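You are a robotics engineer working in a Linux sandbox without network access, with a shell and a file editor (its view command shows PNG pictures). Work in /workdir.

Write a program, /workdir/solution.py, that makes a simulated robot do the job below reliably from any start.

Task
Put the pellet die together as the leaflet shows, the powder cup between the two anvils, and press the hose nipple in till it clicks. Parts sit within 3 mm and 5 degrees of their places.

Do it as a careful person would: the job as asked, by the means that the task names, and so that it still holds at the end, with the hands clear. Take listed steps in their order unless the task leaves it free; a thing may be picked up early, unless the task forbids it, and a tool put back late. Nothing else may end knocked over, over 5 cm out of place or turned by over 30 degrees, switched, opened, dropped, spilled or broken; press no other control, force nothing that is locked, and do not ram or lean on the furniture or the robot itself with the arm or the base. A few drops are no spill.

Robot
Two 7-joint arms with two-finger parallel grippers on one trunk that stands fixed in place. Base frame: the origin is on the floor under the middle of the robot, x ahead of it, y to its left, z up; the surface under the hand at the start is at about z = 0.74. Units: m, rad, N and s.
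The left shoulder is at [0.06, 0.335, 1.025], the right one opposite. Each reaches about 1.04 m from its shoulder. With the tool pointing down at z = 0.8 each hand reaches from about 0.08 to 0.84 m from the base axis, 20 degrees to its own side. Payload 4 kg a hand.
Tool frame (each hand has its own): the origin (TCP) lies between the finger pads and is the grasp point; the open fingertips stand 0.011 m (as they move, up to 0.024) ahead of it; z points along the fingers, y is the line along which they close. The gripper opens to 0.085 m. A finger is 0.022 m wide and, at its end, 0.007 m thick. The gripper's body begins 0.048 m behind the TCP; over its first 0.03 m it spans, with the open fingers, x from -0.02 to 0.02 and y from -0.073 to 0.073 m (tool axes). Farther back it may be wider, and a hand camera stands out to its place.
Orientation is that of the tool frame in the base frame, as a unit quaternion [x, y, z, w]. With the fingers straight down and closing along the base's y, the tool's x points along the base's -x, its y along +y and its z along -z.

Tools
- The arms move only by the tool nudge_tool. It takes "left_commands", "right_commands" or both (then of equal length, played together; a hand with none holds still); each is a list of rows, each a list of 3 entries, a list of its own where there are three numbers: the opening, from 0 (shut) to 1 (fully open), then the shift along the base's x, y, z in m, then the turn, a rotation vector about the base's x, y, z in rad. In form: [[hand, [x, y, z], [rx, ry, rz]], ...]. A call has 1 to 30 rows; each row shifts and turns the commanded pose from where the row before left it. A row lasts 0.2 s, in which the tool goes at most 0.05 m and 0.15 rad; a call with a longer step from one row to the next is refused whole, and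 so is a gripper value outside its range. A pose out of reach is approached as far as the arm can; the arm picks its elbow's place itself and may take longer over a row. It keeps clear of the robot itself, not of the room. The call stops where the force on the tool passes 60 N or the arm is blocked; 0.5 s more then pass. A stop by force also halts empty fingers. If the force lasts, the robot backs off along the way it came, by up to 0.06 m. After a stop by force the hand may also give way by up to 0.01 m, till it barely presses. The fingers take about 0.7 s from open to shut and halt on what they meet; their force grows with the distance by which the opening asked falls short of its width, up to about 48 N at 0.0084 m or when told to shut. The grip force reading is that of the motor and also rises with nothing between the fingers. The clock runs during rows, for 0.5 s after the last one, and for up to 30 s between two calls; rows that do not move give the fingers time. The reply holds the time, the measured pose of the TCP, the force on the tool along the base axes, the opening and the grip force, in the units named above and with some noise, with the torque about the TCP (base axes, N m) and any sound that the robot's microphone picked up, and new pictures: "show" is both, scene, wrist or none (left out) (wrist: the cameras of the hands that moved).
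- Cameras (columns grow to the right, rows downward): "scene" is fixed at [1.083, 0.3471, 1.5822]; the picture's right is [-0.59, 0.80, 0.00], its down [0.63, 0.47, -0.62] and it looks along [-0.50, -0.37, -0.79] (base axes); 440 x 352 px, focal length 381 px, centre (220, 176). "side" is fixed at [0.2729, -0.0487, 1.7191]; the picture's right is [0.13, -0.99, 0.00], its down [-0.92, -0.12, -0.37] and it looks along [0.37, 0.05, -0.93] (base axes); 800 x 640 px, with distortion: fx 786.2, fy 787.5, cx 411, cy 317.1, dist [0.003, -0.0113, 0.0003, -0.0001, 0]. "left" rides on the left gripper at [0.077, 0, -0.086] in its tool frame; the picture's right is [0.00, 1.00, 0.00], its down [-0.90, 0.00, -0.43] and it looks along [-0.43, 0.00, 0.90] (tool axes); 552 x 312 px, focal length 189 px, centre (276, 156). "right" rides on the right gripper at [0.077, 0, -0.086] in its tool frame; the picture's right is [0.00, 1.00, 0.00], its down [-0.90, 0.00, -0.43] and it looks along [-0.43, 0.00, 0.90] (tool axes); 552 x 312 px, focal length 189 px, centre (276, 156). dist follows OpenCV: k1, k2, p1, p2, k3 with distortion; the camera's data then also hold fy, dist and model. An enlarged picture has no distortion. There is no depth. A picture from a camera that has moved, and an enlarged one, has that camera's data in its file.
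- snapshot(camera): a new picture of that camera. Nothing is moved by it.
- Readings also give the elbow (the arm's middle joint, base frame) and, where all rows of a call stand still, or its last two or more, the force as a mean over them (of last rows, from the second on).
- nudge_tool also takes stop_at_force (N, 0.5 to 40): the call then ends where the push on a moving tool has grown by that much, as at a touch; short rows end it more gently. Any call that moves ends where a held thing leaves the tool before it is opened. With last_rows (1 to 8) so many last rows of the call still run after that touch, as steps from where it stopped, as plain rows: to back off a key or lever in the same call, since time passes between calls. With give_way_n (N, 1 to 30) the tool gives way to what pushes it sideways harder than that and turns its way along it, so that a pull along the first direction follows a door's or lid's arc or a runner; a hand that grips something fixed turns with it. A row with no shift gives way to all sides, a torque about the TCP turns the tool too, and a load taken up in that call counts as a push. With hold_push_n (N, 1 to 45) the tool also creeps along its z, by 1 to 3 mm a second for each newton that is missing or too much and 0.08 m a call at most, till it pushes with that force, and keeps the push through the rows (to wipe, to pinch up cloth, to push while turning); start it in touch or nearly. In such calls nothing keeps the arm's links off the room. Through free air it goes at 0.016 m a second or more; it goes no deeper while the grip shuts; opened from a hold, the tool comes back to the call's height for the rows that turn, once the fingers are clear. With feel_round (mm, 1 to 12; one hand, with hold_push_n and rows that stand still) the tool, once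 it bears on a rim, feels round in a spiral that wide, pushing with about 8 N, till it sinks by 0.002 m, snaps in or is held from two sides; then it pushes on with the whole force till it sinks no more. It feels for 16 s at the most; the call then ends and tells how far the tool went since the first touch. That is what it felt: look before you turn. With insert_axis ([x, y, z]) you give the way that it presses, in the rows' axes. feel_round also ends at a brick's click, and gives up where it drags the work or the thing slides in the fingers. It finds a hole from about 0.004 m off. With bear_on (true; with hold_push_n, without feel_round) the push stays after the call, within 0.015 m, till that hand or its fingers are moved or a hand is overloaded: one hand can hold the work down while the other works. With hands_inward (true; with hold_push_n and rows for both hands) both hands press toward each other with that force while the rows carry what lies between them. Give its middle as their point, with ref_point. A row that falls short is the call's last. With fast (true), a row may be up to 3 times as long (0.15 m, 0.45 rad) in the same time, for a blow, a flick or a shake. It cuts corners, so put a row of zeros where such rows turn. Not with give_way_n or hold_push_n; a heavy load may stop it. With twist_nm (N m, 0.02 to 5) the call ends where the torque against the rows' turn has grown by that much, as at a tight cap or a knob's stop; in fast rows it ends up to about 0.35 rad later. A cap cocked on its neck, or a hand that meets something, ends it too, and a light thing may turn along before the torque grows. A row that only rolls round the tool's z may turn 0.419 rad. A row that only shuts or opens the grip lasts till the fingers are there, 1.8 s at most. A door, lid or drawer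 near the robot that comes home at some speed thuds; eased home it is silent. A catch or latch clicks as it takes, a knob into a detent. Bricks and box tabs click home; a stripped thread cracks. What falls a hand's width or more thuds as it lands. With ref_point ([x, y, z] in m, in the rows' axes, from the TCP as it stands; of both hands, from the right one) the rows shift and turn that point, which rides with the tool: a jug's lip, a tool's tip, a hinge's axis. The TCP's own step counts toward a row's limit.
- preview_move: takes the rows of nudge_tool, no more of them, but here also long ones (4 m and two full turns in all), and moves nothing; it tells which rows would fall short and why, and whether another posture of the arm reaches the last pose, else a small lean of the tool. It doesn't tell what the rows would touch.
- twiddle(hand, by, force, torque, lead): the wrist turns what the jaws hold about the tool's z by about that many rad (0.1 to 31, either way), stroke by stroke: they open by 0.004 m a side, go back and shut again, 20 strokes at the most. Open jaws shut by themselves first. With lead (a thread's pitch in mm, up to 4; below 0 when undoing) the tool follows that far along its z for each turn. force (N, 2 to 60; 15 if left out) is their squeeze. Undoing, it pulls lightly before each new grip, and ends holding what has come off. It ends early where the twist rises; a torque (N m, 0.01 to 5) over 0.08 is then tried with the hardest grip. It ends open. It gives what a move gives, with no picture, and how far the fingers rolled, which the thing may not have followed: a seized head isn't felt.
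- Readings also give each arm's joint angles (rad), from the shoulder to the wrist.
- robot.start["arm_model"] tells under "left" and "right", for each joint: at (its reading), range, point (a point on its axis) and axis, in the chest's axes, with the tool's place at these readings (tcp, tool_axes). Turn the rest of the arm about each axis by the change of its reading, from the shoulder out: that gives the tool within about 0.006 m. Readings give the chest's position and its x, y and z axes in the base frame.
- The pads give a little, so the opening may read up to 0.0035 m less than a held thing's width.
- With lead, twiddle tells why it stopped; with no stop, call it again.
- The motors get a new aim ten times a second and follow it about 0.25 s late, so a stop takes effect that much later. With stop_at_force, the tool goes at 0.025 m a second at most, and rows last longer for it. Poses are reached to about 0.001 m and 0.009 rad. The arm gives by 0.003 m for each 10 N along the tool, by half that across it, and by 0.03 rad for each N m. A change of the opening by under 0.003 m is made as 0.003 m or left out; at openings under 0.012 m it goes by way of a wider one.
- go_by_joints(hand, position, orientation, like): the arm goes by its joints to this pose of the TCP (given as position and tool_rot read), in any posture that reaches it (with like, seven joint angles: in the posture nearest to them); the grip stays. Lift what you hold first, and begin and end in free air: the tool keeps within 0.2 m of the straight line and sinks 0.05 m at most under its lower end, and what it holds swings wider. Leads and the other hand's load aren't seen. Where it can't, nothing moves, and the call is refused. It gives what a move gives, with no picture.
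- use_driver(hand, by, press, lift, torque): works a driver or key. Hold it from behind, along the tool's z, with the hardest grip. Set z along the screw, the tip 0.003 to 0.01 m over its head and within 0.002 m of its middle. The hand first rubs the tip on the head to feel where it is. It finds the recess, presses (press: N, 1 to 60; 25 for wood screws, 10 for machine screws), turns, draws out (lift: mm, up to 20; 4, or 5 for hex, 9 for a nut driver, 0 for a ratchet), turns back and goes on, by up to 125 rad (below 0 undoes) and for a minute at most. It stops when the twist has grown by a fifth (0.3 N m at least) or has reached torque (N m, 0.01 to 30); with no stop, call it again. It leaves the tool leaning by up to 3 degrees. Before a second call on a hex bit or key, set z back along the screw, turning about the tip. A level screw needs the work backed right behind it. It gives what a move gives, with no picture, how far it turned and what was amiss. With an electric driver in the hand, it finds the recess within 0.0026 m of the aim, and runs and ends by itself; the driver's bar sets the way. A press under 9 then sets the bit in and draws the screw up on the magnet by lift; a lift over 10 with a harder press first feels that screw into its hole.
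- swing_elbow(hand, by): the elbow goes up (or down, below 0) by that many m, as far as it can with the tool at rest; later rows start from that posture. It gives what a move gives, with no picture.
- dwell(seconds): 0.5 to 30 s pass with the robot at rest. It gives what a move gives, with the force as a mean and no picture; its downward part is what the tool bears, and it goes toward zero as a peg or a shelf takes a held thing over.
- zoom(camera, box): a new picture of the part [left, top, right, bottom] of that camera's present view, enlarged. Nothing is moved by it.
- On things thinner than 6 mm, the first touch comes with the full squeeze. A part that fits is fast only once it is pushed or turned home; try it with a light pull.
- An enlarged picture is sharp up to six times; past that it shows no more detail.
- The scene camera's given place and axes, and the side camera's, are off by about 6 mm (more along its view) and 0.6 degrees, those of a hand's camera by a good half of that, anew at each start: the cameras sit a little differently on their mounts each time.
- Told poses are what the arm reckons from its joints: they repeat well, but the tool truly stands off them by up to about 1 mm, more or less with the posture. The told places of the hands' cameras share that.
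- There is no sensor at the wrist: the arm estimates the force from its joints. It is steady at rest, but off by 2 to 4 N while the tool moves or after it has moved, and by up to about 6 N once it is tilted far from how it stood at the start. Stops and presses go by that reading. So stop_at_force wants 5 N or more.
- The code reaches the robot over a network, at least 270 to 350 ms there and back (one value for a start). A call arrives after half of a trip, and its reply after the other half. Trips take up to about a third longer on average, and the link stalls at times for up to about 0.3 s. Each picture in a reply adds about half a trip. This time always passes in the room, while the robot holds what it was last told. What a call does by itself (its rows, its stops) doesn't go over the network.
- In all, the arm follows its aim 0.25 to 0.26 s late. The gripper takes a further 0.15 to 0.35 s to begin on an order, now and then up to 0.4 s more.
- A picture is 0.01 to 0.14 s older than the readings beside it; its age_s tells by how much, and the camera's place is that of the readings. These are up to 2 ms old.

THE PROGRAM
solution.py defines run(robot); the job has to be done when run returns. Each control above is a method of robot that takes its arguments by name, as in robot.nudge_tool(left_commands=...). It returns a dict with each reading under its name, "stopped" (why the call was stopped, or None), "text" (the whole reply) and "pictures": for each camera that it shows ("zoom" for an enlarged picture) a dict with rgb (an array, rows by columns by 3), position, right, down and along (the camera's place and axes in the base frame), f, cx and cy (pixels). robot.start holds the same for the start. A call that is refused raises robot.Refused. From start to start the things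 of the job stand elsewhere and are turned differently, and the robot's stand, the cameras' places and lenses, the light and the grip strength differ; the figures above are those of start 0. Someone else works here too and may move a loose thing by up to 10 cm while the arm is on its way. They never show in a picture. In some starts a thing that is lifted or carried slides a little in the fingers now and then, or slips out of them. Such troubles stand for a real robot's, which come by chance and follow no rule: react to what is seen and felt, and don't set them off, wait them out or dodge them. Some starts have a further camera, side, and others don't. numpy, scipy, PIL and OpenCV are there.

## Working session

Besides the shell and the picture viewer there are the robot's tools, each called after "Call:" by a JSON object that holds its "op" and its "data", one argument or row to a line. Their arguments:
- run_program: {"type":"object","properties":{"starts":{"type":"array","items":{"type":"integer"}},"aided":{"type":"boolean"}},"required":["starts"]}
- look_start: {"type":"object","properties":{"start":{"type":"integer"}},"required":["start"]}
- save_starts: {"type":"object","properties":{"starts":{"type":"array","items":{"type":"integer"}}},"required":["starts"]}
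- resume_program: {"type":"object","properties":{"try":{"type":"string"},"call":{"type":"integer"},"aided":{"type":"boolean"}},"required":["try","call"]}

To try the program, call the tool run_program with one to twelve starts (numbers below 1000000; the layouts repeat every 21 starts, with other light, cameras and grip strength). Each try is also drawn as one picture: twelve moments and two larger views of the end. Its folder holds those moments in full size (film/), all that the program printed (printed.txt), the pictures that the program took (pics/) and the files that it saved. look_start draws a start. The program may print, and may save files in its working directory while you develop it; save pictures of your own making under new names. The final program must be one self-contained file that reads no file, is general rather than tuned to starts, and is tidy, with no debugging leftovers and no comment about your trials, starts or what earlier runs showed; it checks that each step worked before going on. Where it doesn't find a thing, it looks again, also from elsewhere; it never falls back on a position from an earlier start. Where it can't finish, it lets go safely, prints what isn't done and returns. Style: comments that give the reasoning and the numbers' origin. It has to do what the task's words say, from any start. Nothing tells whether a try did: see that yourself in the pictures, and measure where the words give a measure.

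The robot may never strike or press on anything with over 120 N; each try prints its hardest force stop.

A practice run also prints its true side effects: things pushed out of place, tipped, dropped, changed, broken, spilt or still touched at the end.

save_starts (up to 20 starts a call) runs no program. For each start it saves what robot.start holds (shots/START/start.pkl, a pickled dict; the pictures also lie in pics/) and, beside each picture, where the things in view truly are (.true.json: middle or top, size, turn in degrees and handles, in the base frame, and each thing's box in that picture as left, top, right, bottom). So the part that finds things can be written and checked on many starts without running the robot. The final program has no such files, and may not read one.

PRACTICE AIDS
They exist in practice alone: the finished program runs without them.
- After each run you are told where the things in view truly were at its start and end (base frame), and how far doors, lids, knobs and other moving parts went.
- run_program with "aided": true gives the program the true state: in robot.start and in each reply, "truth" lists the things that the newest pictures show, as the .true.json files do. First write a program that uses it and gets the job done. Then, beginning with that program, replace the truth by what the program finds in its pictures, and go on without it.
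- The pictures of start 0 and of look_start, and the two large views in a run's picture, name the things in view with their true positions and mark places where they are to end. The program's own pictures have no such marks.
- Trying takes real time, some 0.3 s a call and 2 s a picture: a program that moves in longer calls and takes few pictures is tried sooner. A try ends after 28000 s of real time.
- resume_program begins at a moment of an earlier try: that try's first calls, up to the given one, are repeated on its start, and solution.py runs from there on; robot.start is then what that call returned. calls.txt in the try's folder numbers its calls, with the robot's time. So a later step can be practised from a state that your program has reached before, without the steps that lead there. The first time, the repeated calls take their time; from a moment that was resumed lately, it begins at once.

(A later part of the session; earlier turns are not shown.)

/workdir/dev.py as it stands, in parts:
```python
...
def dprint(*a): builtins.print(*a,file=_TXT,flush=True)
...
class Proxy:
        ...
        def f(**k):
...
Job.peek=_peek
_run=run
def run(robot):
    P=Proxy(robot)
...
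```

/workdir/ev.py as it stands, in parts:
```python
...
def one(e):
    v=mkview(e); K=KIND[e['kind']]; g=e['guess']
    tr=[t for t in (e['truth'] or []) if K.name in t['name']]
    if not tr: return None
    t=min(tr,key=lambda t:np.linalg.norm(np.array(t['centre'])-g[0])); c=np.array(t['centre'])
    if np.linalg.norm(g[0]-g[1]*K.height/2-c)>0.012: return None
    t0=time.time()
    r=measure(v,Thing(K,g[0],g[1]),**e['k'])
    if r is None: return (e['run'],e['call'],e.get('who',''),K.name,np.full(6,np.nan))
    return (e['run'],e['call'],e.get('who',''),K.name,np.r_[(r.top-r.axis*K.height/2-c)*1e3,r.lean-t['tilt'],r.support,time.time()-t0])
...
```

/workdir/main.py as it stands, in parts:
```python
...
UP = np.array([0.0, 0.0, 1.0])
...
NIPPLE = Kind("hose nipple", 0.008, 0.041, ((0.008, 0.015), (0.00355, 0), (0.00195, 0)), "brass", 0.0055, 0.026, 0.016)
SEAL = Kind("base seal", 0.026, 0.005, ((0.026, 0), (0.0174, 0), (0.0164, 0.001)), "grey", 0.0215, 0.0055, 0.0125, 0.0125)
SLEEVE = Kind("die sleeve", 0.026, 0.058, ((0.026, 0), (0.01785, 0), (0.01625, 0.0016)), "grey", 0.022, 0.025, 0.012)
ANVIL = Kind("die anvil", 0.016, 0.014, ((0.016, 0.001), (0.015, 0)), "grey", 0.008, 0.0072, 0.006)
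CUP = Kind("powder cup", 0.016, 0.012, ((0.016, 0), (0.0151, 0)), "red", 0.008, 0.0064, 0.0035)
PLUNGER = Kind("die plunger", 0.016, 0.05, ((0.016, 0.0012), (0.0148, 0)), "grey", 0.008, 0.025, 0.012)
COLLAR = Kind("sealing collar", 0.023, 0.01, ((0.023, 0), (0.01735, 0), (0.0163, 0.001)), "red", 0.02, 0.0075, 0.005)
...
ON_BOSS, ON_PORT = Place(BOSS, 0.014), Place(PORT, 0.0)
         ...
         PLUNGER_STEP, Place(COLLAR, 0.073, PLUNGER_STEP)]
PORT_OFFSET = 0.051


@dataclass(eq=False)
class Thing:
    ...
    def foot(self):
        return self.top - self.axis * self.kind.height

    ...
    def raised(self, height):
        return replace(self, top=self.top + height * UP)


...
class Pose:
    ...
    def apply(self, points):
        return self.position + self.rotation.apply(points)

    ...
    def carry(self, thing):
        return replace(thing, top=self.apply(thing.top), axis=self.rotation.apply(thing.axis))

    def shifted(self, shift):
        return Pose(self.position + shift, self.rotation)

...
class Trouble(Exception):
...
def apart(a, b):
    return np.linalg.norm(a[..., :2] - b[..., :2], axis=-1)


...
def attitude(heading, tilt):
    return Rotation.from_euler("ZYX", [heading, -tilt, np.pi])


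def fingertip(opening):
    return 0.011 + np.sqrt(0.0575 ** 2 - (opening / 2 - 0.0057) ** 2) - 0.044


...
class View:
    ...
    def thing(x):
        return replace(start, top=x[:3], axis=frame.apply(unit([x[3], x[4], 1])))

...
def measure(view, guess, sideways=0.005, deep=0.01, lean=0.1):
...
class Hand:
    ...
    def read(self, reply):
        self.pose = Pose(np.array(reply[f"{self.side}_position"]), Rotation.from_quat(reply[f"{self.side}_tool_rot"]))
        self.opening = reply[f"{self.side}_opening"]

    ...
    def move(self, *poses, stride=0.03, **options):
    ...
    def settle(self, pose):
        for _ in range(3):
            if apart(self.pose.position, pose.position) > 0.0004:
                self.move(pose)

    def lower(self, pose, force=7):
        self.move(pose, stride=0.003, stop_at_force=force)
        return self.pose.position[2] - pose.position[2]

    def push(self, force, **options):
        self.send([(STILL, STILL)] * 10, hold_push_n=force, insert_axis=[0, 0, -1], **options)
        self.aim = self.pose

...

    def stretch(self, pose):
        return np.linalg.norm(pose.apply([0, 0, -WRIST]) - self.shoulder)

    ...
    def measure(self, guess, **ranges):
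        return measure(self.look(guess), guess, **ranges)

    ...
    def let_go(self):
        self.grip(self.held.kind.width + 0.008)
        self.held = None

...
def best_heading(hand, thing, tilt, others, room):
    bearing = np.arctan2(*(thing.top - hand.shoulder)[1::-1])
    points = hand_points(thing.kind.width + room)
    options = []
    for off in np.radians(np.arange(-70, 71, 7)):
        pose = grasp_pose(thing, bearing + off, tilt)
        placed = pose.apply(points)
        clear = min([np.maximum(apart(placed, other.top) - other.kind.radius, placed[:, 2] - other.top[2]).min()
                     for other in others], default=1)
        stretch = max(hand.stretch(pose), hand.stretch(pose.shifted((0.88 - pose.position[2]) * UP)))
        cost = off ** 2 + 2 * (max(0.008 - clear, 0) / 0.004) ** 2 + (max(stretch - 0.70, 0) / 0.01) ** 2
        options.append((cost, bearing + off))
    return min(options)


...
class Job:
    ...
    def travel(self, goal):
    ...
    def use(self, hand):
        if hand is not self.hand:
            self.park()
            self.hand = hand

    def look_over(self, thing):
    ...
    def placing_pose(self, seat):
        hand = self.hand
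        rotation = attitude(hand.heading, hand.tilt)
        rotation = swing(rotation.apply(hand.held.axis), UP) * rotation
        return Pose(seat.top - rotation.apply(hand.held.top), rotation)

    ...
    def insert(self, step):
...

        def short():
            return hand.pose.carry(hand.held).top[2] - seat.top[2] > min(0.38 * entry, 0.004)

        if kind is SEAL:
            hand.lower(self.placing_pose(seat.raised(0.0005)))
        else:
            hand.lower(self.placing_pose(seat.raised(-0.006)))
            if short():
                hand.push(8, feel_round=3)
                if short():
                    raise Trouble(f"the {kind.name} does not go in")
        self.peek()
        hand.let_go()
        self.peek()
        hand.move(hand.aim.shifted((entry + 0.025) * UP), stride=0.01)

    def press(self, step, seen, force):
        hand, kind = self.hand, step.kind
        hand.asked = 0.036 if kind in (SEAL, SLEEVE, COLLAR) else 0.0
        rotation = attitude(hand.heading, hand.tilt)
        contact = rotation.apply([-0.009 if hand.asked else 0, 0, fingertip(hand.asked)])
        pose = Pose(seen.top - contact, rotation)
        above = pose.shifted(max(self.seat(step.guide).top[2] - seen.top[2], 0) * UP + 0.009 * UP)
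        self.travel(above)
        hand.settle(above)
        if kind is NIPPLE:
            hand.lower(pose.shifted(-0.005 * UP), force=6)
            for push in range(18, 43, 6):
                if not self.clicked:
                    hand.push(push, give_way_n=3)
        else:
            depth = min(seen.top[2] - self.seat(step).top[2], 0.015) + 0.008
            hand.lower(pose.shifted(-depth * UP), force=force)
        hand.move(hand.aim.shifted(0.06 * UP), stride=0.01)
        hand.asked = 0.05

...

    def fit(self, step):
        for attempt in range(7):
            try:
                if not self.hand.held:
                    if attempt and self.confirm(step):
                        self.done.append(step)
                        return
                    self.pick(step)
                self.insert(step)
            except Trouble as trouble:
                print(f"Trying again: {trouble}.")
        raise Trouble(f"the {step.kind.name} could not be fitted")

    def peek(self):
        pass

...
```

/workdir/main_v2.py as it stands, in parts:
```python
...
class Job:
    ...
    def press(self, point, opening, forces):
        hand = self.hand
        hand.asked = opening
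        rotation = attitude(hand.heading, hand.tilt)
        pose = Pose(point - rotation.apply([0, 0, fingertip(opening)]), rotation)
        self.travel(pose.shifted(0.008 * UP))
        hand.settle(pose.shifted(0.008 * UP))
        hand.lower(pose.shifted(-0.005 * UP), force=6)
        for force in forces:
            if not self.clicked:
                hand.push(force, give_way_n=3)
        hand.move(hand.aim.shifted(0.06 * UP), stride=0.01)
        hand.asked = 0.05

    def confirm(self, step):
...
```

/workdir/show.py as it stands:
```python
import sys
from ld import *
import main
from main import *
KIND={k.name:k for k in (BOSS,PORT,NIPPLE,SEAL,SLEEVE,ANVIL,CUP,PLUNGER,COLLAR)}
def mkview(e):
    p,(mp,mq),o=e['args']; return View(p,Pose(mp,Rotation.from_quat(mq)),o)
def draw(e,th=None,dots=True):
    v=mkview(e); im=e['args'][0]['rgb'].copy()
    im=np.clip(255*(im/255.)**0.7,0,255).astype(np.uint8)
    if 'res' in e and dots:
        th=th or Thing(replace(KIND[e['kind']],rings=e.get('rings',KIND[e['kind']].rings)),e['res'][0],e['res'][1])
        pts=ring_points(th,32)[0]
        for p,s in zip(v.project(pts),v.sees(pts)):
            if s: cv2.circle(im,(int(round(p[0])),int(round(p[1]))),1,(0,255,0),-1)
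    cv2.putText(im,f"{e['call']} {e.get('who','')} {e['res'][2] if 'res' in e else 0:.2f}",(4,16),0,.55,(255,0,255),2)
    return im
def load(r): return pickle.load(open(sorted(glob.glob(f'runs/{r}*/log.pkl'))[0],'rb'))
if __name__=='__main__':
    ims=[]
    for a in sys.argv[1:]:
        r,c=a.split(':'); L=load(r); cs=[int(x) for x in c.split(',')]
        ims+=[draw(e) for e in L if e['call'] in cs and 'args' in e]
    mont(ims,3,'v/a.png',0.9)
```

```bash
cd /workdir && cat > ed.py <<'EOF'
class F:
    def __init__(s,n): s.n=n; s.s=open(n).read()
    def rep(s,a,b,n=1):
        assert s.s.count(a)==n,(a,s.s.count(a)); s.s=s.s.replace(a,b)
    def between(s,a,b,new):
        i=s.s.index(a); j=s.s.index(b,i); s.s=s.s[:i]+new+s.s[j:]
    def __enter__(s): return s
    def __exit__(s,t,*a):
        if t is None: open(s.n,'w').write(s.s)
EOF
python - <<'EOF'
from ed import F
with F('main.py') as f:
    f.between("    def press(self, step","    def fit(self, step):",'''    def square_up(self, seen):
        self.use(self.hands[int(seen.top[1] < 0)])
        hand, options = self.hand, []
        for tilt in np.radians(np.arange(0, 25, 2)):
            for off in np.radians(np.arange(-80, 81, 10)):
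                heading = hand.bearing(seen) + off
                pose = Pose(seen.top + 0.04 * UP, attitude(heading, tilt))
                cost = tilt + abs(seen.axis @ pose.forward) + 0.02 * off ** 2 + 50 * max(hand.stretch(pose) - 0.715, 0)
                options.append((cost, heading, tilt))
        _, hand.heading, hand.tilt = min(options)

    def press(self, step, seen, force):
        self.square_up(seen)
        hand, kind = self.hand, step.kind
        hand.asked = 0.039 if kind in (SEAL, SLEEVE, COLLAR) else 0.0
        rotation = attitude(hand.heading, hand.tilt)
        self.look_over(seen)
        seen = hand.measure(seen, deep=0.004) or seen
        pose = Pose(seen.top - rotation.apply([0, 0, fingertip(hand.asked)]), rotation)
        above = pose.shifted((max(self.seat(step.guide).top[2] - seen.top[2], 0) + 0.009) * UP)
        self.travel(above)
        hand.settle(above)
        hand.lower(pose.shifted(-0.005 * UP), force=6)
        if kind is NIPPLE:
            for push in range(18, 43, 6):
                if not self.clicked:
                    hand.push(push, give_way_n=3)
        else:
            hand.push(force, give_way_n=3)
        hand.move(hand.aim.shifted(0.06 * UP), stride=0.01)

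    def inspect(self, step):
        hand, kind, seat, guide = self.hand, step.kind, self.seat(step), self.seat(step.guide)
        if kind in (SEAL, COLLAR):
            seat.kind = replace(kind, rings=kind.rings[:1])
        perched = seat.raised(guide.top[2] - seat.foot[2])
        hand.asked = 0.05
        self.look_over(seat.raised(max(guide.top[2] - seat.top[2], 0)))
        seen = hand.measure(seat, deep=0.006)
        self.peek()
        if seen and abs(seen.top[2] - seat.top[2]) < 0.006 and seen.support > 0.7:
            return seen
        if kind in (ANVIL, CUP, PLUNGER):
            below = self.seat(ON_BOSS if self.done[-1].kind is SLEEVE else self.done[-1])
            floor = hand.measure(below, deep=0.004, lean=0.01)
            if floor and abs(floor.top[2] - below.top[2]) < 0.004 and floor.support > 0.7:
                return None
        self.look_over(perched)
        seen = hand.measure(perched.raised(-0.006), sideways=0.012, deep=0.01)
        return seen if seen and seen.support > 0.7 and seen.top[2] > seat.top[2] else None

    def confirm(self, step):
        kind, seat = step.kind, self.seat(step)
        for force in (15, 25, 35, None):
            seen = self.inspect(step)
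            if not seen:
                return False
            entered = seen.foot[2] < self.seat(step.guide).top[2] - 0.001
            if apart(seen.top, seat.top) > (0.006 if entered else 0.002):
                self.loose.insert(0, replace(seen, kind=kind))
                return False
            high = seen.top[2] - seat.top[2]
            if high < (0.002 if force and kind is not NIPPLE else 0.003) and self.clicked:
                return True
            if force:
                self.press(step, seen, force)
        raise Trouble(f"the {kind.name} does not go home")

''')
    f.rep("""    def stretch(self, pose):""","""    def bearing(self, thing):
        return np.arctan2(*(thing.top - self.shoulder)[1::-1])

    def stretch(self, pose):""")
    f.rep("bearing = np.arctan2(*(thing.top - hand.shoulder)[1::-1])","bearing = hand.bearing(thing)")
with F('dev.py') as f:
    f.rep("_run=run\n","""_sq=Job.square_up
def _squ(s,seen):
    _sq(s,seen); dprint('SQUARE',s.hand.side,np.degrees([s.hand.heading,s.hand.tilt]).round())
Job.square_up=_squ
_run=run
""")
with F('ev.py') as f:
    f.rep("K=KIND[e['kind']];","K=replace(KIND[e['kind']],rings=e.get('rings',KIND[e['kind']].rings));")
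EOF
(cat main.py dev.py; echo "del STEPS[3:]") > solution.py; python -c "import solution"
```

```text
(no output)
```

Call:
{"op": "run_program", "data": {
  "starts": [4,47,56,60,62,63],
  "aided": true
}}

```text
start 4: the program ran to its end; ended at 172 s after 106 calls; force stops 0; side effects: none; picture: runs/020_start4/film.png
truly, at the start (base frame, m): die base middle [0.696, 0.068, 0.758], turned -105.0 degrees; base seal middle [0.709, 0.34, 0.756], turned -99.0 degrees; die sleeve middle [0.665, 0.216, 0.769], turned 144.0 degrees; sealing collar middle [0.686, 0.417, 0.751], turned 104.0 degrees; die anvil middle [0.705, -0.108, 0.753], turned -90.0 degrees; die anvil middle [0.765, -0.185, 0.753], turned -90.0 degrees; garnet powder cup middle [0.679, -0.179, 0.752], turned 103.0 degrees; die plunger middle [0.811, 0.048, 0.765], turned 121.0 degrees; hose nipple middle [0.765, -0.11, 0.77], turned -90.0 degrees
truly, at the end (base frame, m): die base middle [0.696, 0.068, 0.758], turned -105.0 degrees; base seal middle [0.696, 0.068, 0.764], turned -130.0 degrees; die sleeve middle [0.696, 0.069, 0.796], turned 132.0 degrees; sealing collar middle [0.686, 0.417, 0.751], turned 104.0 degrees; die anvil middle [0.705, -0.108, 0.753], turned -90.0 degrees; die anvil middle [0.765, -0.185, 0.753], turned -90.0 degrees; garnet powder cup middle [0.679, -0.179, 0.752], turned 103.0 degrees; die plunger middle [0.811, 0.048, 0.765], turned 121.0 degrees; hose nipple middle [0.683, 0.02, 0.773], turned -77.0 degrees; sleeve board middle [0.766, 0.364, 0.747], turned -99.0 degrees; anvil board middle [0.76, -0.15, 0.75], turned -90.0 degrees

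start 47: the program ran to its end; ended at 199 s after 119 calls; force stops 0; side effects: none; picture: runs/020_start47/film.png
truly, at the start (base frame, m): die base middle [0.712, -0.081, 0.758], turned -78.0 degrees; base seal middle [0.659, 0.191, 0.756], turned -92.0 degrees; die sleeve middle [0.774, 0.311, 0.773], turned 141.0 degrees; sealing collar middle [0.588, 0.213, 0.748], turned 164.0 degrees; die anvil middle [0.646, -0.272, 0.753], turned -77.0 degrees; die anvil middle [0.722, -0.333, 0.753], turned -77.0 degrees; garnet powder cup middle [0.642, -0.343, 0.752], turned 19.0 degrees; die plunger middle [0.529, -0.227, 0.765], turned 83.0 degrees; hose nipple middle [0.705, -0.26, 0.77], turned -77.0 degrees; anvil board middle [0.71, -0.3, 0.75], turned -77.0 degrees; sleeve board middle [0.713, 0.221, 0.747], turned -92.0 degrees
truly, at the end (base frame, m): die base middle [0.712, -0.081, 0.758], turned -78.0 degrees; base seal middle [0.712, -0.081, 0.764], turned -134.0 degrees; die sleeve middle [0.712, -0.081, 0.796], turned 110.0 degrees; sealing collar middle [0.588, 0.213, 0.748], turned 163.0 degrees; die anvil middle [0.646, -0.272, 0.753], turned -77.0 degrees; die anvil middle [0.722, -0.333, 0.753], turned -77.0 degrees; garnet powder cup middle [0.642, -0.343, 0.752], turned 19.0 degrees; die plunger middle [0.529, -0.227, 0.765], turned 83.0 degrees; hose nipple middle [0.723, -0.13, 0.773], turned -67.0 degrees; anvil board middle [0.71, -0.3, 0.75], turned -77.0 degrees; sleeve board middle [0.713, 0.219, 0.747], turned -92.0 degrees

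start 56: the program ran to its end; ended at 207 s after 115 calls; force stops 0; side effects: none; picture: runs/020_start56/film.png
truly, at the start (base frame, m): die base middle [0.669, -0.036, 0.758], turned -105.0 degrees; base seal middle [0.658, 0.158, 0.756], turned -90.0 degrees; die sleeve middle [0.712, 0.285, 0.772], turned 113.0 degrees; sealing collar middle [0.548, 0.186, 0.745], turned 136.0 degrees; die anvil middle [0.655, -0.258, 0.753], turned -90.0 degrees; die anvil middle [0.715, -0.335, 0.753], turned -90.0 degrees; garnet powder cup middle [0.65, -0.352, 0.752], turned 134.0 degrees; die plunger middle [0.784, -0.159, 0.765], turned -27.0 degrees; hose nipple middle [0.715, -0.26, 0.77], turned -90.0 degrees; sleeve board middle [0.71, 0.19, 0.747], turned -90.0 degrees; anvil board middle [0.71, -0.3, 0.75], turned -90.0 degrees
truly, at the end (base frame, m): die base middle [0.669, -0.036, 0.758], turned -105.0 degrees; base seal middle [0.669, -0.036, 0.764], turned -112.0 degrees; die sleeve middle [0.669, -0.037, 0.796], turned 86.0 degrees; sealing collar middle [0.548, 0.186, 0.745], turned 136.0 degrees; die anvil middle [0.655, -0.258, 0.753], turned -90.0 degrees; die anvil middle [0.715, -0.335, 0.753], turned -90.0 degrees; garnet powder cup middle [0.65, -0.352, 0.752], turned 134.0 degrees; die plunger middle [0.784, -0.159, 0.765], turned -27.0 degrees; hose nipple middle [0.656, -0.085, 0.773], turned -69.0 degrees; anvil board middle [0.71, -0.3, 0.75], turned -90.0 degrees; sleeve board middle [0.71, 0.19, 0.747], turned -90.0 degrees

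start 60: the program ran to its end; ended at 211 s after 124 calls; force stops 0; side effects: none; picture: runs/020_start60/film.png
truly, at the start (base frame, m): die base middle [0.683, 0.065, 0.758], turned -100.0 degrees; base seal middle [0.641, 0.3, 0.756], turned -91.0 degrees; die sleeve middle [0.681, 0.204, 0.769], turned -89.0 degrees; sealing collar middle [0.725, 0.493, 0.745], turned -60.0 degrees; die anvil middle [0.655, -0.108, 0.753], turned -90.0 degrees; die anvil middle [0.715, -0.185, 0.753], turned -90.0 degrees; garnet powder cup middle [0.636, -0.197, 0.752], turned 77.0 degrees; die plunger middle [0.856, -0.239, 0.765], turned -36.0 degrees; hose nipple middle [0.715, -0.11, 0.77], turned -90.0 degrees; sleeve board middle [0.694, 0.331, 0.747], turned -91.0 degrees; anvil board middle [0.71, -0.15, 0.75], turned -90.0 degrees
truly, at the end (base frame, m): die base middle [0.683, 0.065, 0.758], turned -100.0 degrees; base seal middle [0.684, 0.065, 0.764], turned -126.0 degrees; die sleeve middle [0.683, 0.065, 0.796], turned -98.0 degrees; sealing collar middle [0.725, 0.493, 0.745], turned -60.0 degrees; die anvil middle [0.655, -0.108, 0.753], turned -90.0 degrees; die anvil middle [0.715, -0.185, 0.753], turned -90.0 degrees; garnet powder cup middle [0.636, -0.197, 0.752], turned 77.0 degrees; die plunger middle [0.856, -0.239, 0.765], turned -36.0 degrees; hose nipple middle [0.675, 0.015, 0.773], turned -79.0 degrees; sleeve board middle [0.692, 0.329, 0.747], turned -91.0 degrees; anvil board middle [0.71, -0.15, 0.75], turned -90.0 degrees
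Trying again: the die sleeve is no longer where it was.

start 62: the program ran to its end; ended at 173 s after 101 calls; force stops 0; side effects: none; picture: runs/020_start62/film.png
truly, at the start (base frame, m): die base middle [0.687, 0.108, 0.758], turned -86.0 degrees; base seal middle [0.653, 0.327, 0.756], turned -89.0 degrees; die sleeve middle [0.629, 0.43, 0.775], turned -65.0 degrees; sealing collar middle [0.623, 0.224, 0.745], turned 81.0 degrees; die anvil middle [0.661, -0.115, 0.753], turned -85.0 degrees; die anvil middle [0.727, -0.187, 0.753], turned -85.0 degrees; garnet powder cup middle [0.66, -0.192, 0.752], turned -85.0 degrees; die plunger middle [0.581, 0.082, 0.765], turned -127.0 degrees; hose nipple middle [0.721, -0.112, 0.77], turned -85.0 degrees; sleeve board middle [0.704, 0.36, 0.747], turned -89.0 degrees; anvil board middle [0.719, -0.152, 0.75], turned -85.0 degrees
truly, at the end (base frame, m): die base middle [0.687, 0.108, 0.758], turned -86.0 degrees; base seal middle [0.687, 0.108, 0.764], turned -124.0 degrees; die sleeve middle [0.687, 0.108, 0.796], turned -95.0 degrees; sealing collar middle [0.623, 0.224, 0.745], turned 81.0 degrees; die anvil middle [0.661, -0.115, 0.753], turned -85.0 degrees; die anvil middle [0.727, -0.187, 0.753], turned -85.0 degrees; garnet powder cup middle [0.66, -0.192, 0.752], turned -85.0 degrees; die plunger middle [0.581, 0.082, 0.765], turned -127.0 degrees; hose nipple middle [0.69, 0.058, 0.773], turned -72.0 degrees; sleeve board middle [0.704, 0.358, 0.747], turned -89.0 degrees; anvil board middle [0.719, -0.152, 0.75], turned -85.0 degrees

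start 63: the program ran to its end; ended at 199 s after 118 calls; force stops 0; side effects: none; picture: runs/020_start63/film.png
truly, at the start (base frame, m): die base middle [0.648, 0.042, 0.758], turned -94.0 degrees; base seal middle [0.662, 0.28, 0.756], turned -77.0 degrees; die sleeve middle [0.543, 0.169, 0.769], turned 107.0 degrees; sealing collar middle [0.633, 0.341, 0.751], turned -68.0 degrees; die anvil middle [0.655, -0.158, 0.753], turned -90.0 degrees; die anvil middle [0.715, -0.235, 0.753], turned -90.0 degrees; garnet powder cup middle [0.648, -0.235, 0.752], turned -90.0 degrees; die plunger middle [0.888, -0.215, 0.765], turned 54.0 degrees; hose nipple middle [0.715, -0.16, 0.77], turned -90.0 degrees; sleeve board middle [0.706, 0.323, 0.747], turned -77.0 degrees; anvil board middle [0.71, -0.2, 0.75], turned -90.0 degrees
truly, at the end (base frame, m): die base middle [0.648, 0.042, 0.758], turned -94.0 degrees; base seal middle [0.648, 0.042, 0.764], turned -106.0 degrees; die sleeve middle [0.648, 0.042, 0.796], turned 97.0 degrees; sealing collar middle [0.633, 0.341, 0.751], turned -68.0 degrees; die anvil middle [0.655, -0.158, 0.753], turned -90.0 degrees; die anvil middle [0.715, -0.235, 0.753], turned -90.0 degrees; garnet powder cup middle [0.648, -0.235, 0.752], turned -90.0 degrees; die plunger middle [0.888, -0.215, 0.765], turned 54.0 degrees; hose nipple middle [0.644, -0.008, 0.773], turned -77.0 degrees; sleeve board middle [0.706, 0.323, 0.747], turned -77.0 degrees; anvil board middle [0.71, -0.2, 0.75], turned -90.0 degrees
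Trying again: the die sleeve does not go in.
```

```bash
cd /workdir && for r in 4 47 56 60 62; do echo == $r; ./lg 020_start$r | sed -n '/PLAN base seal/,$p' | grep -E "SQUARE|hold_push|inspect|saf': 7" | cut -c1-170; done; ./lg 020_start63 | sed -n '/PLAN base seal/,$p' | sed -n '22,200p' | grep -vE "ask50|aim_at"| cut -c1-230
```

```text
== 4
#61 t105.3 l n2 ask0.0 {'saf': 7} [0.7013 0.0884 0.8029] F [-0.5 -1.4 0.4] o 0.01 g 56.4 
#65 MEAS inspect seal ok sup 0.94 top [0.6938 0.0693 0.7761] d [-1.1  0.6  9.9] lean 8.6 err [-0.8  1.3 -1.4] tt 10
#67 MEAS inspect seal ok sup 0.93 top [0.694  0.069  0.7762] d [-1.   0.4  2. ] lean 9.1 err [-0.6  1.1 -1.3] tt 10
SQUARE left [-83.   0.]
#72 t121.9 l n10 ask39.0 {'hold_push_n': 15 'give_way_n': 3} [0.6965 0.0682 0.7949] F [-2.0 0.9 14.7] o 0.04 g 2.3 
#75 MEAS inspect seal ok sup 0.96 top [0.6956 0.0689 0.7723] d [0.6 0.3 6.1] lean 0.2 err [-0.4  0.9 -1.2] tt 1
#77 MEAS inspect seal ok sup 0.94 top [0.6956 0.0688 0.7723] d [ 0.6  0.2 -1.9] lean 0.2 err [-0.4  0.8 -1.2] tt 1
SQUARE left [-23.   0.]
#83 t139.3 l n10 ask39.0 {'hold_push_n': 25 'give_way_n': 3} [0.6954 0.0683 0.7883] F [-7.3 1.2 25.0] o 0.0404 g 5.8 
#86 MEAS inspect seal ok sup 0.92 top [0.6952 0.0685 0.766 ] d [ 0.2 -0.1 -0.2] lean 0.6 err [-0.8  0.6 -0.5] tt 0
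#101 t163.6 l n7 ask40.0 {'saf': 7} [0.6946 0.0696 0.8225] F [-0.5 -0.5 -6.2] o 0.052 g 56.6 stopped in row 7 (left hand): FORCE
#105 MEAS inspect sleeve ok sup 0.98 top [0.6951 0.0693 0.8245] d [0.3 0.2 0.1] lean 0.1 err [-0.8  0.3 -0.5] tt 0
== 47
#69 t114.1 l n2 ask0.0 {'saf': 7} [0.723 -0.0636 0.8058] F [-0.5 -0.6 0.2] o 0.0088 g 59.7 
#73 MEAS inspect seal ok sup 0.70 top [ 0.7103 -0.0818  0.7772] d [-0.2 -0.9 10.4] lean 5.4 err [-0.7 -0.6 -1.3] tt 4
#75 MEAS inspect seal ok sup 0.94 top [ 0.7101 -0.0812  0.7776] d [-0.4 -0.3  2.8] lean 0.3 err [-0.9 -0.2 -0.9] tt 4
SQUARE right [21.  0.]
#84 t140.9 r n10 ask39.0 {'hold_push_n': 15 'give_way_n': 3} [0.7123 -0.0803 0.7939] F [-1.1 -0.2 12.7] o 0.04 g 0.9 
#87 MEAS inspect seal ok sup 0.98 top [ 0.712  -0.0801  0.7715] d [1.5 0.8 4.8] lean 0.7 err [-0.   0.9  0. ] tt 1
SQUARE right [21.  0.]
#93 t156.0 r n10 ask39.0 {'hold_push_n': 25 'give_way_n': 3} [0.7113 -0.0795 0.7891] F [-2.7 -1.2 24.5] o 0.0392 g 3.5 
#96 MEAS inspect seal ok sup 0.90 top [ 0.7122 -0.08    0.7666] d [ 1.7  0.9 -0.2] lean 0.3 err [0.2 1.  0.1] tt 0
#114 t190.0 l n7 ask40.0 {'saf': 7} [0.711 -0.0806 0.823] F [2.3 -2.7 -2.4] o 0.0516 g 60.2 stopped in row 7 (left hand): FORCE
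#118 MEAS inspect sleeve ok sup 0.99 top [ 0.7107 -0.0802  0.8252] d [ 0.1  0.6 -0.3] lean 1.0 err [-1.7  0.4  0.2] tt 0
== 56
#65 t121.0 l n1 ask0.0 {'saf': 7} [0.6775 -0.018 0.8025] F [2.1 1.3 1.9] o 0.0102 g 57.5 
#69 MEAS inspect seal ok sup 0.96 top [ 0.6688 -0.0362  0.7765] d [0.4 0.1 9.5] lean 7.8 err [ 0.4 -0.2  0. ] tt 8
#71 MEAS inspect seal ok sup 0.95 top [ 0.669  -0.036   0.7765] d [0.6 0.3 1.5] lean 7.9 err [ 0.6  0.  -0. ] tt 8
SQUARE right [86.  0.]
#79 t146.6 r n10 ask39.0 {'hold_push_n': 15 'give_way_n': 3} [0.672 -0.0365 0.7971] F [-0.9 -2.1 14.4] o 0.0387 g 2.0 
#82 MEAS inspect seal ok sup 0.91 top [ 0.6701 -0.0362  0.7742] d [1.7 0.1 7.2] lean 0.2 err [ 1.1 -0.2  0.7] tt 1
#84 MEAS inspect seal ok sup 0.94 top [ 0.6702 -0.0361  0.7742] d [ 1.8  0.3 -0.8] lean 0.4 err [ 1.2 -0.   0.7] tt 1
SQUARE right [16.  0.]
#92 t167.1 r n10 ask39.0 {'hold_push_n': 25 'give_way_n': 3} [0.6695 -0.036 0.7904] F [-2.8 -3.0 24.6] o 0.04 g 3.8 
#95 MEAS inspect seal ok sup 0.88 top [ 0.67   -0.0359  0.7676] d [1.6 0.4 0.6] lean 0.2 err [1.  0.1 1.1] tt 0
#110 t197.7 l n7 ask40.0 {'saf': 7} [0.6681 -0.0359 0.8234] F [1.6 0.3 -2.8] o 0.0515 g 58.1 stopped in row 7 (left hand): FORCE
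#114 MEAS inspect sleeve ok sup 0.99 top [ 0.6685 -0.0369  0.8254] d [-0.3 -0.5  0.5] lean 0.4 err [-0.3 -0.   0.4] tt 0
== 60
#63 t114.4 l n2 ask0.0 {'saf': 7} [0.6907 0.085 0.8038] F [-1.6 1.2 1.8] o 0.0088 g 48.2 
#67 MEAS inspect seal ok sup 0.98 top [0.6827 0.0642 0.7776] d [ 0.2 -0.6 10.4] lean 7.7 err [-0.1  0.5  0.1] tt 8
#69 MEAS inspect seal ok sup 0.97 top [0.6831 0.0651 0.7776] d [0.5 0.3 2.4] lean 7.9 err [-0.1  0.8  0.1] tt 8
SQUARE left [-33.   0.]
#74 t130.9 l n10 ask39.0 {'hold_push_n': 15 'give_way_n': 3} [0.6839 0.0649 0.7991] F [-4.0 2.1 14.5] o 0.04 g 0.9 
#77 MEAS inspect seal ok sup 0.95 top [0.6829 0.0647 0.7774] d [ 0.4 -0.1 10.2] lean 0.5 err [-1.1  0.7  0.9] tt 0
#79 MEAS inspect seal ok sup 0.98 top [0.683  0.0645 0.7773] d [ 0.4 -0.3  2.1] lean 0.1 err [-1.   0.5  0.8] tt 0
SQUARE left [-23.   0.]
#87 t149.2 l n10 ask39.0 {'hold_push_n': 25 'give_way_n': 3} [0.6823 0.0635 0.7893] F [-5.2 2.7 24.3] o 0.0393 g 5.9 
#90 MEAS inspect seal ok sup 0.96 top [0.6829 0.0647 0.7674] d [ 0.3 -0.1  0.2] lean 0.1 err [-1.1 -0.3  0.9] tt 0
#96 MEAS inspect sleeve NO sup 0.33 top [0.6826 0.0651 0.8324] d [0.1 0.3 7.2] lean 2.3 err [  88.7 -143.    34.5] tt 0
#98 MEAS inspect sleeve NO sup 0.22 top [0.6841 0.06   0.8171] d [  1.6  -4.8 -11.1] lean 12.2 err [  86.1 -142.3   19.8] tt 0
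#119 t202.3 l n7 ask40.0 {'saf': 7} [0.6816 0.065 0.8238] F [-1.5 1.8 -3.4] o 0.0515 g 47.6 stopped in row 7 (left hand): FORCE
#123 MEAS inspect sleeve ok sup 0.99 top [0.6823 0.0648 0.8256] d [-0.3 -0.   0.2] lean 0.4 err [-0.5 -0.4  0.6] tt 0
== 62
#56 t100.8 l n1 ask0.0 {'saf': 7} [0.6933 0.1281 0.8048] F [-0.1 -0.8 0.4] o 0.0086 g 50.1 
#60 MEAS inspect seal ok sup 0.89 top [0.6877 0.1067 0.7771] d [ 0.1 -0.8  9.9] lean 5.9 err [ 0.7 -0.   0.7] tt 7
#62 MEAS inspect seal ok sup 0.98 top [0.6876 0.1075 0.7773] d [-0.  -0.1  2.1] lean 5.5 err [0.6 0.2 0.8] tt 7
SQUARE left [10.  0.]
#67 t118.2 l n10 ask39.0 {'hold_push_n': 15 'give_way_n': 3} [0.6884 0.1079 0.7933] F [1.2 2.3 10.0] o 0.0396 g 0.5 
#70 MEAS inspect seal ok sup 0.94 top [0.6878 0.1069 0.7713] d [ 0.2 -0.7  4.1] lean 1.4 err [ 0.8 -1.   0.8] tt 1
SQUARE left [10.  0.]
#78 t135.9 l n10 ask39.0 {'hold_push_n': 25 'give_way_n': 3} [0.6884 0.1054 0.789] F [-3.9 1.5 25.6] o 0.0407 g 7.0 
#81 MEAS inspect seal ok sup 0.94 top [0.6879 0.1073 0.7673] d [ 0.2 -0.3  0.1] lean 0.3 err [ 0.9 -0.7  0.8] tt 0
#96 t163.9 l n7 ask40.0 {'saf': 7} [0.6882 0.1077 0.8235] F [1.2 1.8 -2.5] o 0.0515 g 50.0 stopped in row 7 (left hand): FORCE
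#100 MEAS inspect sleeve ok sup 1.00 top [0.6875 0.1076 0.8256] d [-0.2  0.1  0. ] lean 0.7 err [ 0.8 -0.5  0.6] tt 0
#67 MEAS inspect seal ok sup 0.97 top [0.6472 0.0412 0.7775] d [-0.8 -0.5 10.7] lean 2.3 err [-0.7 -0.7 -1. ] tt 3
PEEK 67 [('seal' [0.648 0.042 0.776] 3)]
#69 MEAS inspect seal ok sup 0.95 top [0.647  0.0417 0.7775] d [-0.9  0.   2.7] lean 2.1 err [-0.9 -0.3 -1. ] tt 3
SQUARE left [24.  0.]
#70 t114.3 l n10 ask39.0  [0.5778 0.0088 0.8411] F [1.1 0.3 0.3] o 0.0387 g 0.1 
#71 MEAS press seal ok sup 0.95 top [0.6468 0.0411 0.7775] d [-0.2 -0.6 -0. ] lean 2.7 err [-1.1 -0.9 -1. ] tt 3
#72 t116.8 l n5 ask39.0  [0.6471 0.0412 0.8096] F [1.3 -0.6 0.1] o 0.0387 g 0.1 
#73 t118.9 l n5 ask39.0 {'saf': 6} [0.647 0.0412 0.8003] F [2.1 1.2 -0.8] o 0.0387 g 0.1 stopped in row 5 (left hand): FORCE
#74 t121.7 l n10 ask39.0 {'hold_push_n': 15 'give_way_n': 3} [0.6478 0.0403 0.798] F [-0.5 1.9 14.6] o 0.0395 g 2.8 
#75 t123.9 l n7 ask39.0  [0.6467 0.0415 0.8474] F [0.0 0.0 0.1] o 0.0387 g 0.1 
#77 MEAS inspect seal ok sup 0.95 top [0.6479 0.0409 0.7755] d [-0.1 -0.8  8.7] lean 0.4 err [-0.1 -1.1 -1. ] tt 1
PEEK 77 [('seal' [0.648 0.042 0.774] 1)]
#79 MEAS inspect seal ok sup 0.94 top [0.6479 0.0409 0.7754] d [-0.1 -0.8  0.7] lean 0.1 err [-0.1 -1.1 -1.1] tt 1
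SQUARE left [-26.   0.]
#80 t130.2 l n8 ask39.0  [0.5773 0.0735 0.8409] F [1.2 -1.1 -0.3] o 0.0387 g 0.0 
#81 MEAS press seal ok sup 0.93 top [0.6474 0.0411 0.7759] d [-0.5  0.2  0.5] lean 1.6 err [-0.5 -0.9 -0.6] tt 1
#82 t132.7 l n6 ask39.0  [0.6476 0.0412 0.8076] F [1.1 0.4 1.4] o 0.0387 g 0.0 
#83 t134.7 l n5 ask39.0 {'saf': 6} [0.6475 0.0413 0.7981] F [0.2 1.9 1.7] o 0.0387 g 1.0 stopped in row 5 (left hand): FORCE
#84 t137.5 l n10 ask39.0 {'hold_push_n': 25 'give_way_n': 3} [0.6475 0.0405 0.7886] F [-1.1 1.2 23.7] o 0.04 g 5.0 
#85 t138.8 l n7 ask39.0  [0.6438 0.043 0.7906] F [-0.8 1.6 1.7] o 0.0387 g 0.1 stopped in row 3 (left hand): the held thing left the tool; the commanded pose is now the measured one
#87 MEAS inspect seal ok sup 0.94 top [0.6475 0.041  0.7666] d [-0.5 -0.7 -0.1] lean 0.1 err [-0.5 -1.   0.1] tt 0
PEEK 87 [('seal' [0.648 0.042 0.764] 0)]
PLAN die sleeve left [-19.  16.]
#88 t143.3 l n6 ask64.0  [0.4938 0.1809 0.8434] F [1.9 1.3 0.2] o 0.064 g 0.0 
#90 t145.3 l n3 ask64.0  [0.5433 0.1687 0.8285] F [0.7 0.2 -0.1] o 0.064 g 0.1 
#92 t148.9 l n11 ask64.0 {'saf': 8} [0.5424 0.1682 0.7953] F [1.1 1.1 -0.4] o 0.064 g 0.0 
#93 t150.3 l n1 ask40.0  [0.5427 0.1685 0.7958] F [0.6 1.4 -0.2] o 0.0512 g 50.8 
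#94 t151.7 l n3 ask40.0  [0.543 0.1688 0.8174] F [2.2 -0.8 -5.2] o 0.0512 g 51.0 
#95 MEAS check_hold sleeve ok sup 0.91 top [0.543  0.169  0.8195] d [-0.  -0.2 -0.2] lean 0.7 err [ 0.3 -0.2 -0.5] tt 0
#96 t154.7 l n8 ask40.0  [0.6016 0.0612 0.8746] F [0.3 0.6 -4.8] o 0.0512 g 50.9 
#97 MEAS check_hold sleeve ok sup 0.93 top [0.6016 0.0622 0.8771] d [0.1 0.  0.1] lean 0.9 err [0.  0.  0.1] tt 0
#98 MEAS insert base ok sup 1.00 top [0.6479 0.0415 0.7762] d [-0.1 -0.2  0.4] lean 0.0 err [-0.1 -0.5  0.2] tt 0
#99 t157.4 l n4 ask40.0  [0.6481 0.0419 0.8361] F [1.5 0.7 -4.7] o 0.0512 g 51.4 
#100 MEAS check_hold sleeve ok sup 0.93 top [0.6485 0.0422 0.8384] d [-0.1  0.  -0.1] lean 0.2 err [-0.5 -0.7  0.4] tt 1
#101 t159.0 l n1 ask40.0  [0.6482 0.0408 0.8362] F [1.4 0.4 -4.1] o 0.0512 g 50.6 
#102 t160.0 l n1 ask40.0  [0.6476 0.0421 0.8363] F [1.2 1.0 -5.1] o 0.0512 g 51.2 
#103 t161.0 l n1 ask40.0  [0.6478 0.042 0.8363] F [0.9 0.9 -5.3] o 0.0512 g 50.9 
PEEK 103 [('sleeve' [0.648 0.043 0.81] 1)]
#104 t163.2 l n7 ask40.0 {'saf': 7} [0.6485 0.0412 0.8276] F [2.2 0.5 -5.0] o 0.0507 g 50.8 stopped in row 7 (left hand): FORCE
#105 t180.6 l n10 ask40.0 {'hold_push_n': 8 'feel_round': 3} [0.6478 0.0413 0.8275] F [10.3 -0.8 1.0] o 0.0507 g 51.2 the left tool went since the first touch: [-0.0007 0.0001 0.0002]
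>> Trying again: the die sleeve does not go in.
#106 t182.4 l n5 ask40.0  [0.5949 0.0587 0.8702] F [0.2 -0.7 -5.8] o 0.0507 g 51.2 
#107 t183.4 l n1 ask40.0  [0.6015 0.0614 0.8747] F [0.7 0.1 -5.4] o 0.0507 g 50.6 
#108 MEAS check_hold sleeve ok sup 0.98 top [0.5986 0.0633 0.8714] d [-2.7  1.3 -5.2] lean 8.2 err [-0.6 -0.4 -0.3] tt 8
#109 MEAS insert base ok sup 1.00 top [0.6478 0.0415 0.7761] d [-0.  -0.  -0.1] lean 0.0 err [-0.1 -0.5  0.1] tt 0
#110 t186.3 l n5 ask40.0  [0.6511 0.0393 0.8408] F [2.3 0.4 -5.5] o 0.0507 g 50.9 
#111 MEAS check_hold sleeve ok sup 0.92 top [0.6478 0.0412 0.8386] d [-0. -0.  0.] lean 0.4 err [-0.  -0.7 -0.4] tt 1
#112 t187.8 l n1 ask40.0  [0.6509 0.0403 0.8414] F [0.4 -0.6 -3.0] o 0.0507 g 50.8 
PEEK 112 [('sleeve' [0.648 0.042 0.81] 0)]
#113 t190.3 l n7 ask40.0 {'saf': 7} [0.6508 0.0401 0.8274] F [0.2 0.2 -4.0] o 0.0507 g 50.8 stopped in row 7 (left hand): FORCE
PEEK 113 [('sleeve' [0.648 0.042 0.796] 0)]
#114 t191.7 l n1 ask60.0  [0.651 0.04 0.8277] F [0.3 0.5 1.0] o 0.0608 g 0.0 
PEEK 114 [('sleeve' [0.648 0.042 0.796] 0)]
#115 t193.3 l n4 ask60.0  [0.6507 0.0405 0.8616] F [0.0 0.9 -0.5] o 0.0608 g 0.0 
#117 MEAS inspect sleeve ok sup 0.98 top [0.6477 0.0418 0.825 ] d [-0.2  0.2 -0.1] lean 0.2 err [-0.4 -0.4 -0. ] tt 0
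PEEK 117 [('sleeve' [0.648 0.042 0.796] 0)]
```

```bash
cd /workdir && python - <<'EOF'
from ed import F
with F('main.py') as f:
    f.rep("""    def push(self, force""","""    def rise(self, height):
        goal = self.pose.shifted(height * UP)
        if not any(self.move(goal, stride=0.01) for _ in range(3)):
            raise Trouble(f"the {self.side} hand cannot get up")

    def push(self, force""")
    f.between("        def short():","    def square_up",'''        def short():
            return hand.pose.carry(hand.held).top[2] - seat.top[2]

        if kind is SEAL:
            hand.lower(self.placing_pose(seat.raised(0.0005)))
        else:
            caught = 0.006 if kind is NIPPLE else 0.0032
            hand.lower(self.placing_pose(seat.raised(-0.006)))
            if short() > 0.0025:
                hand.lower(hand.pose.shifted(-(short() + 0.006) * UP))
            if entry - short() < caught:
                hand.push(8, feel_round=3)
                if entry - short() < caught:
                    raise Trouble(f"the {kind.name} does not go in")
        self.peek()
        hand.let_go()
        self.peek()
        hand.rise(entry + 0.025)

''')
    f.between("        if kind is NIPPLE:\n            for push","    def inspect",'''        for force in forces:
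            if kind is not NIPPLE or not self.clicked:
                hand.push(force, give_way_n=3)
        hand.rise(0.04)

''')
    f.rep("def press(self, step, seen, force):","def press(self, step, seen, forces):")
    f.rep("for force in (15, 25, 35, None):","for forces in PRESSES.get(kind, ((8,), (15,))) + ((),):")
    f.rep("(0.002 if force and kind is not NIPPLE else 0.003)","(0.002 if forces and kind is not NIPPLE else 0.003)")
    f.rep("""            if force:
                self.press(step, seen, force)""","""            if forces:
                self.press(step, seen, forces)""")
    f.rep("PORT_OFFSET = 0.051\n","PORT_OFFSET = 0.051\nPRESSES = {NIPPLE: ((18, 24, 30, 36, 42), (36, 42, 45)), SEAL: ((15, 25), (25, 35), (35, 42))}\n")
EOF
cat main.py dev.py > solution.py; python -c "import solution"
```

```text
(no output)
```

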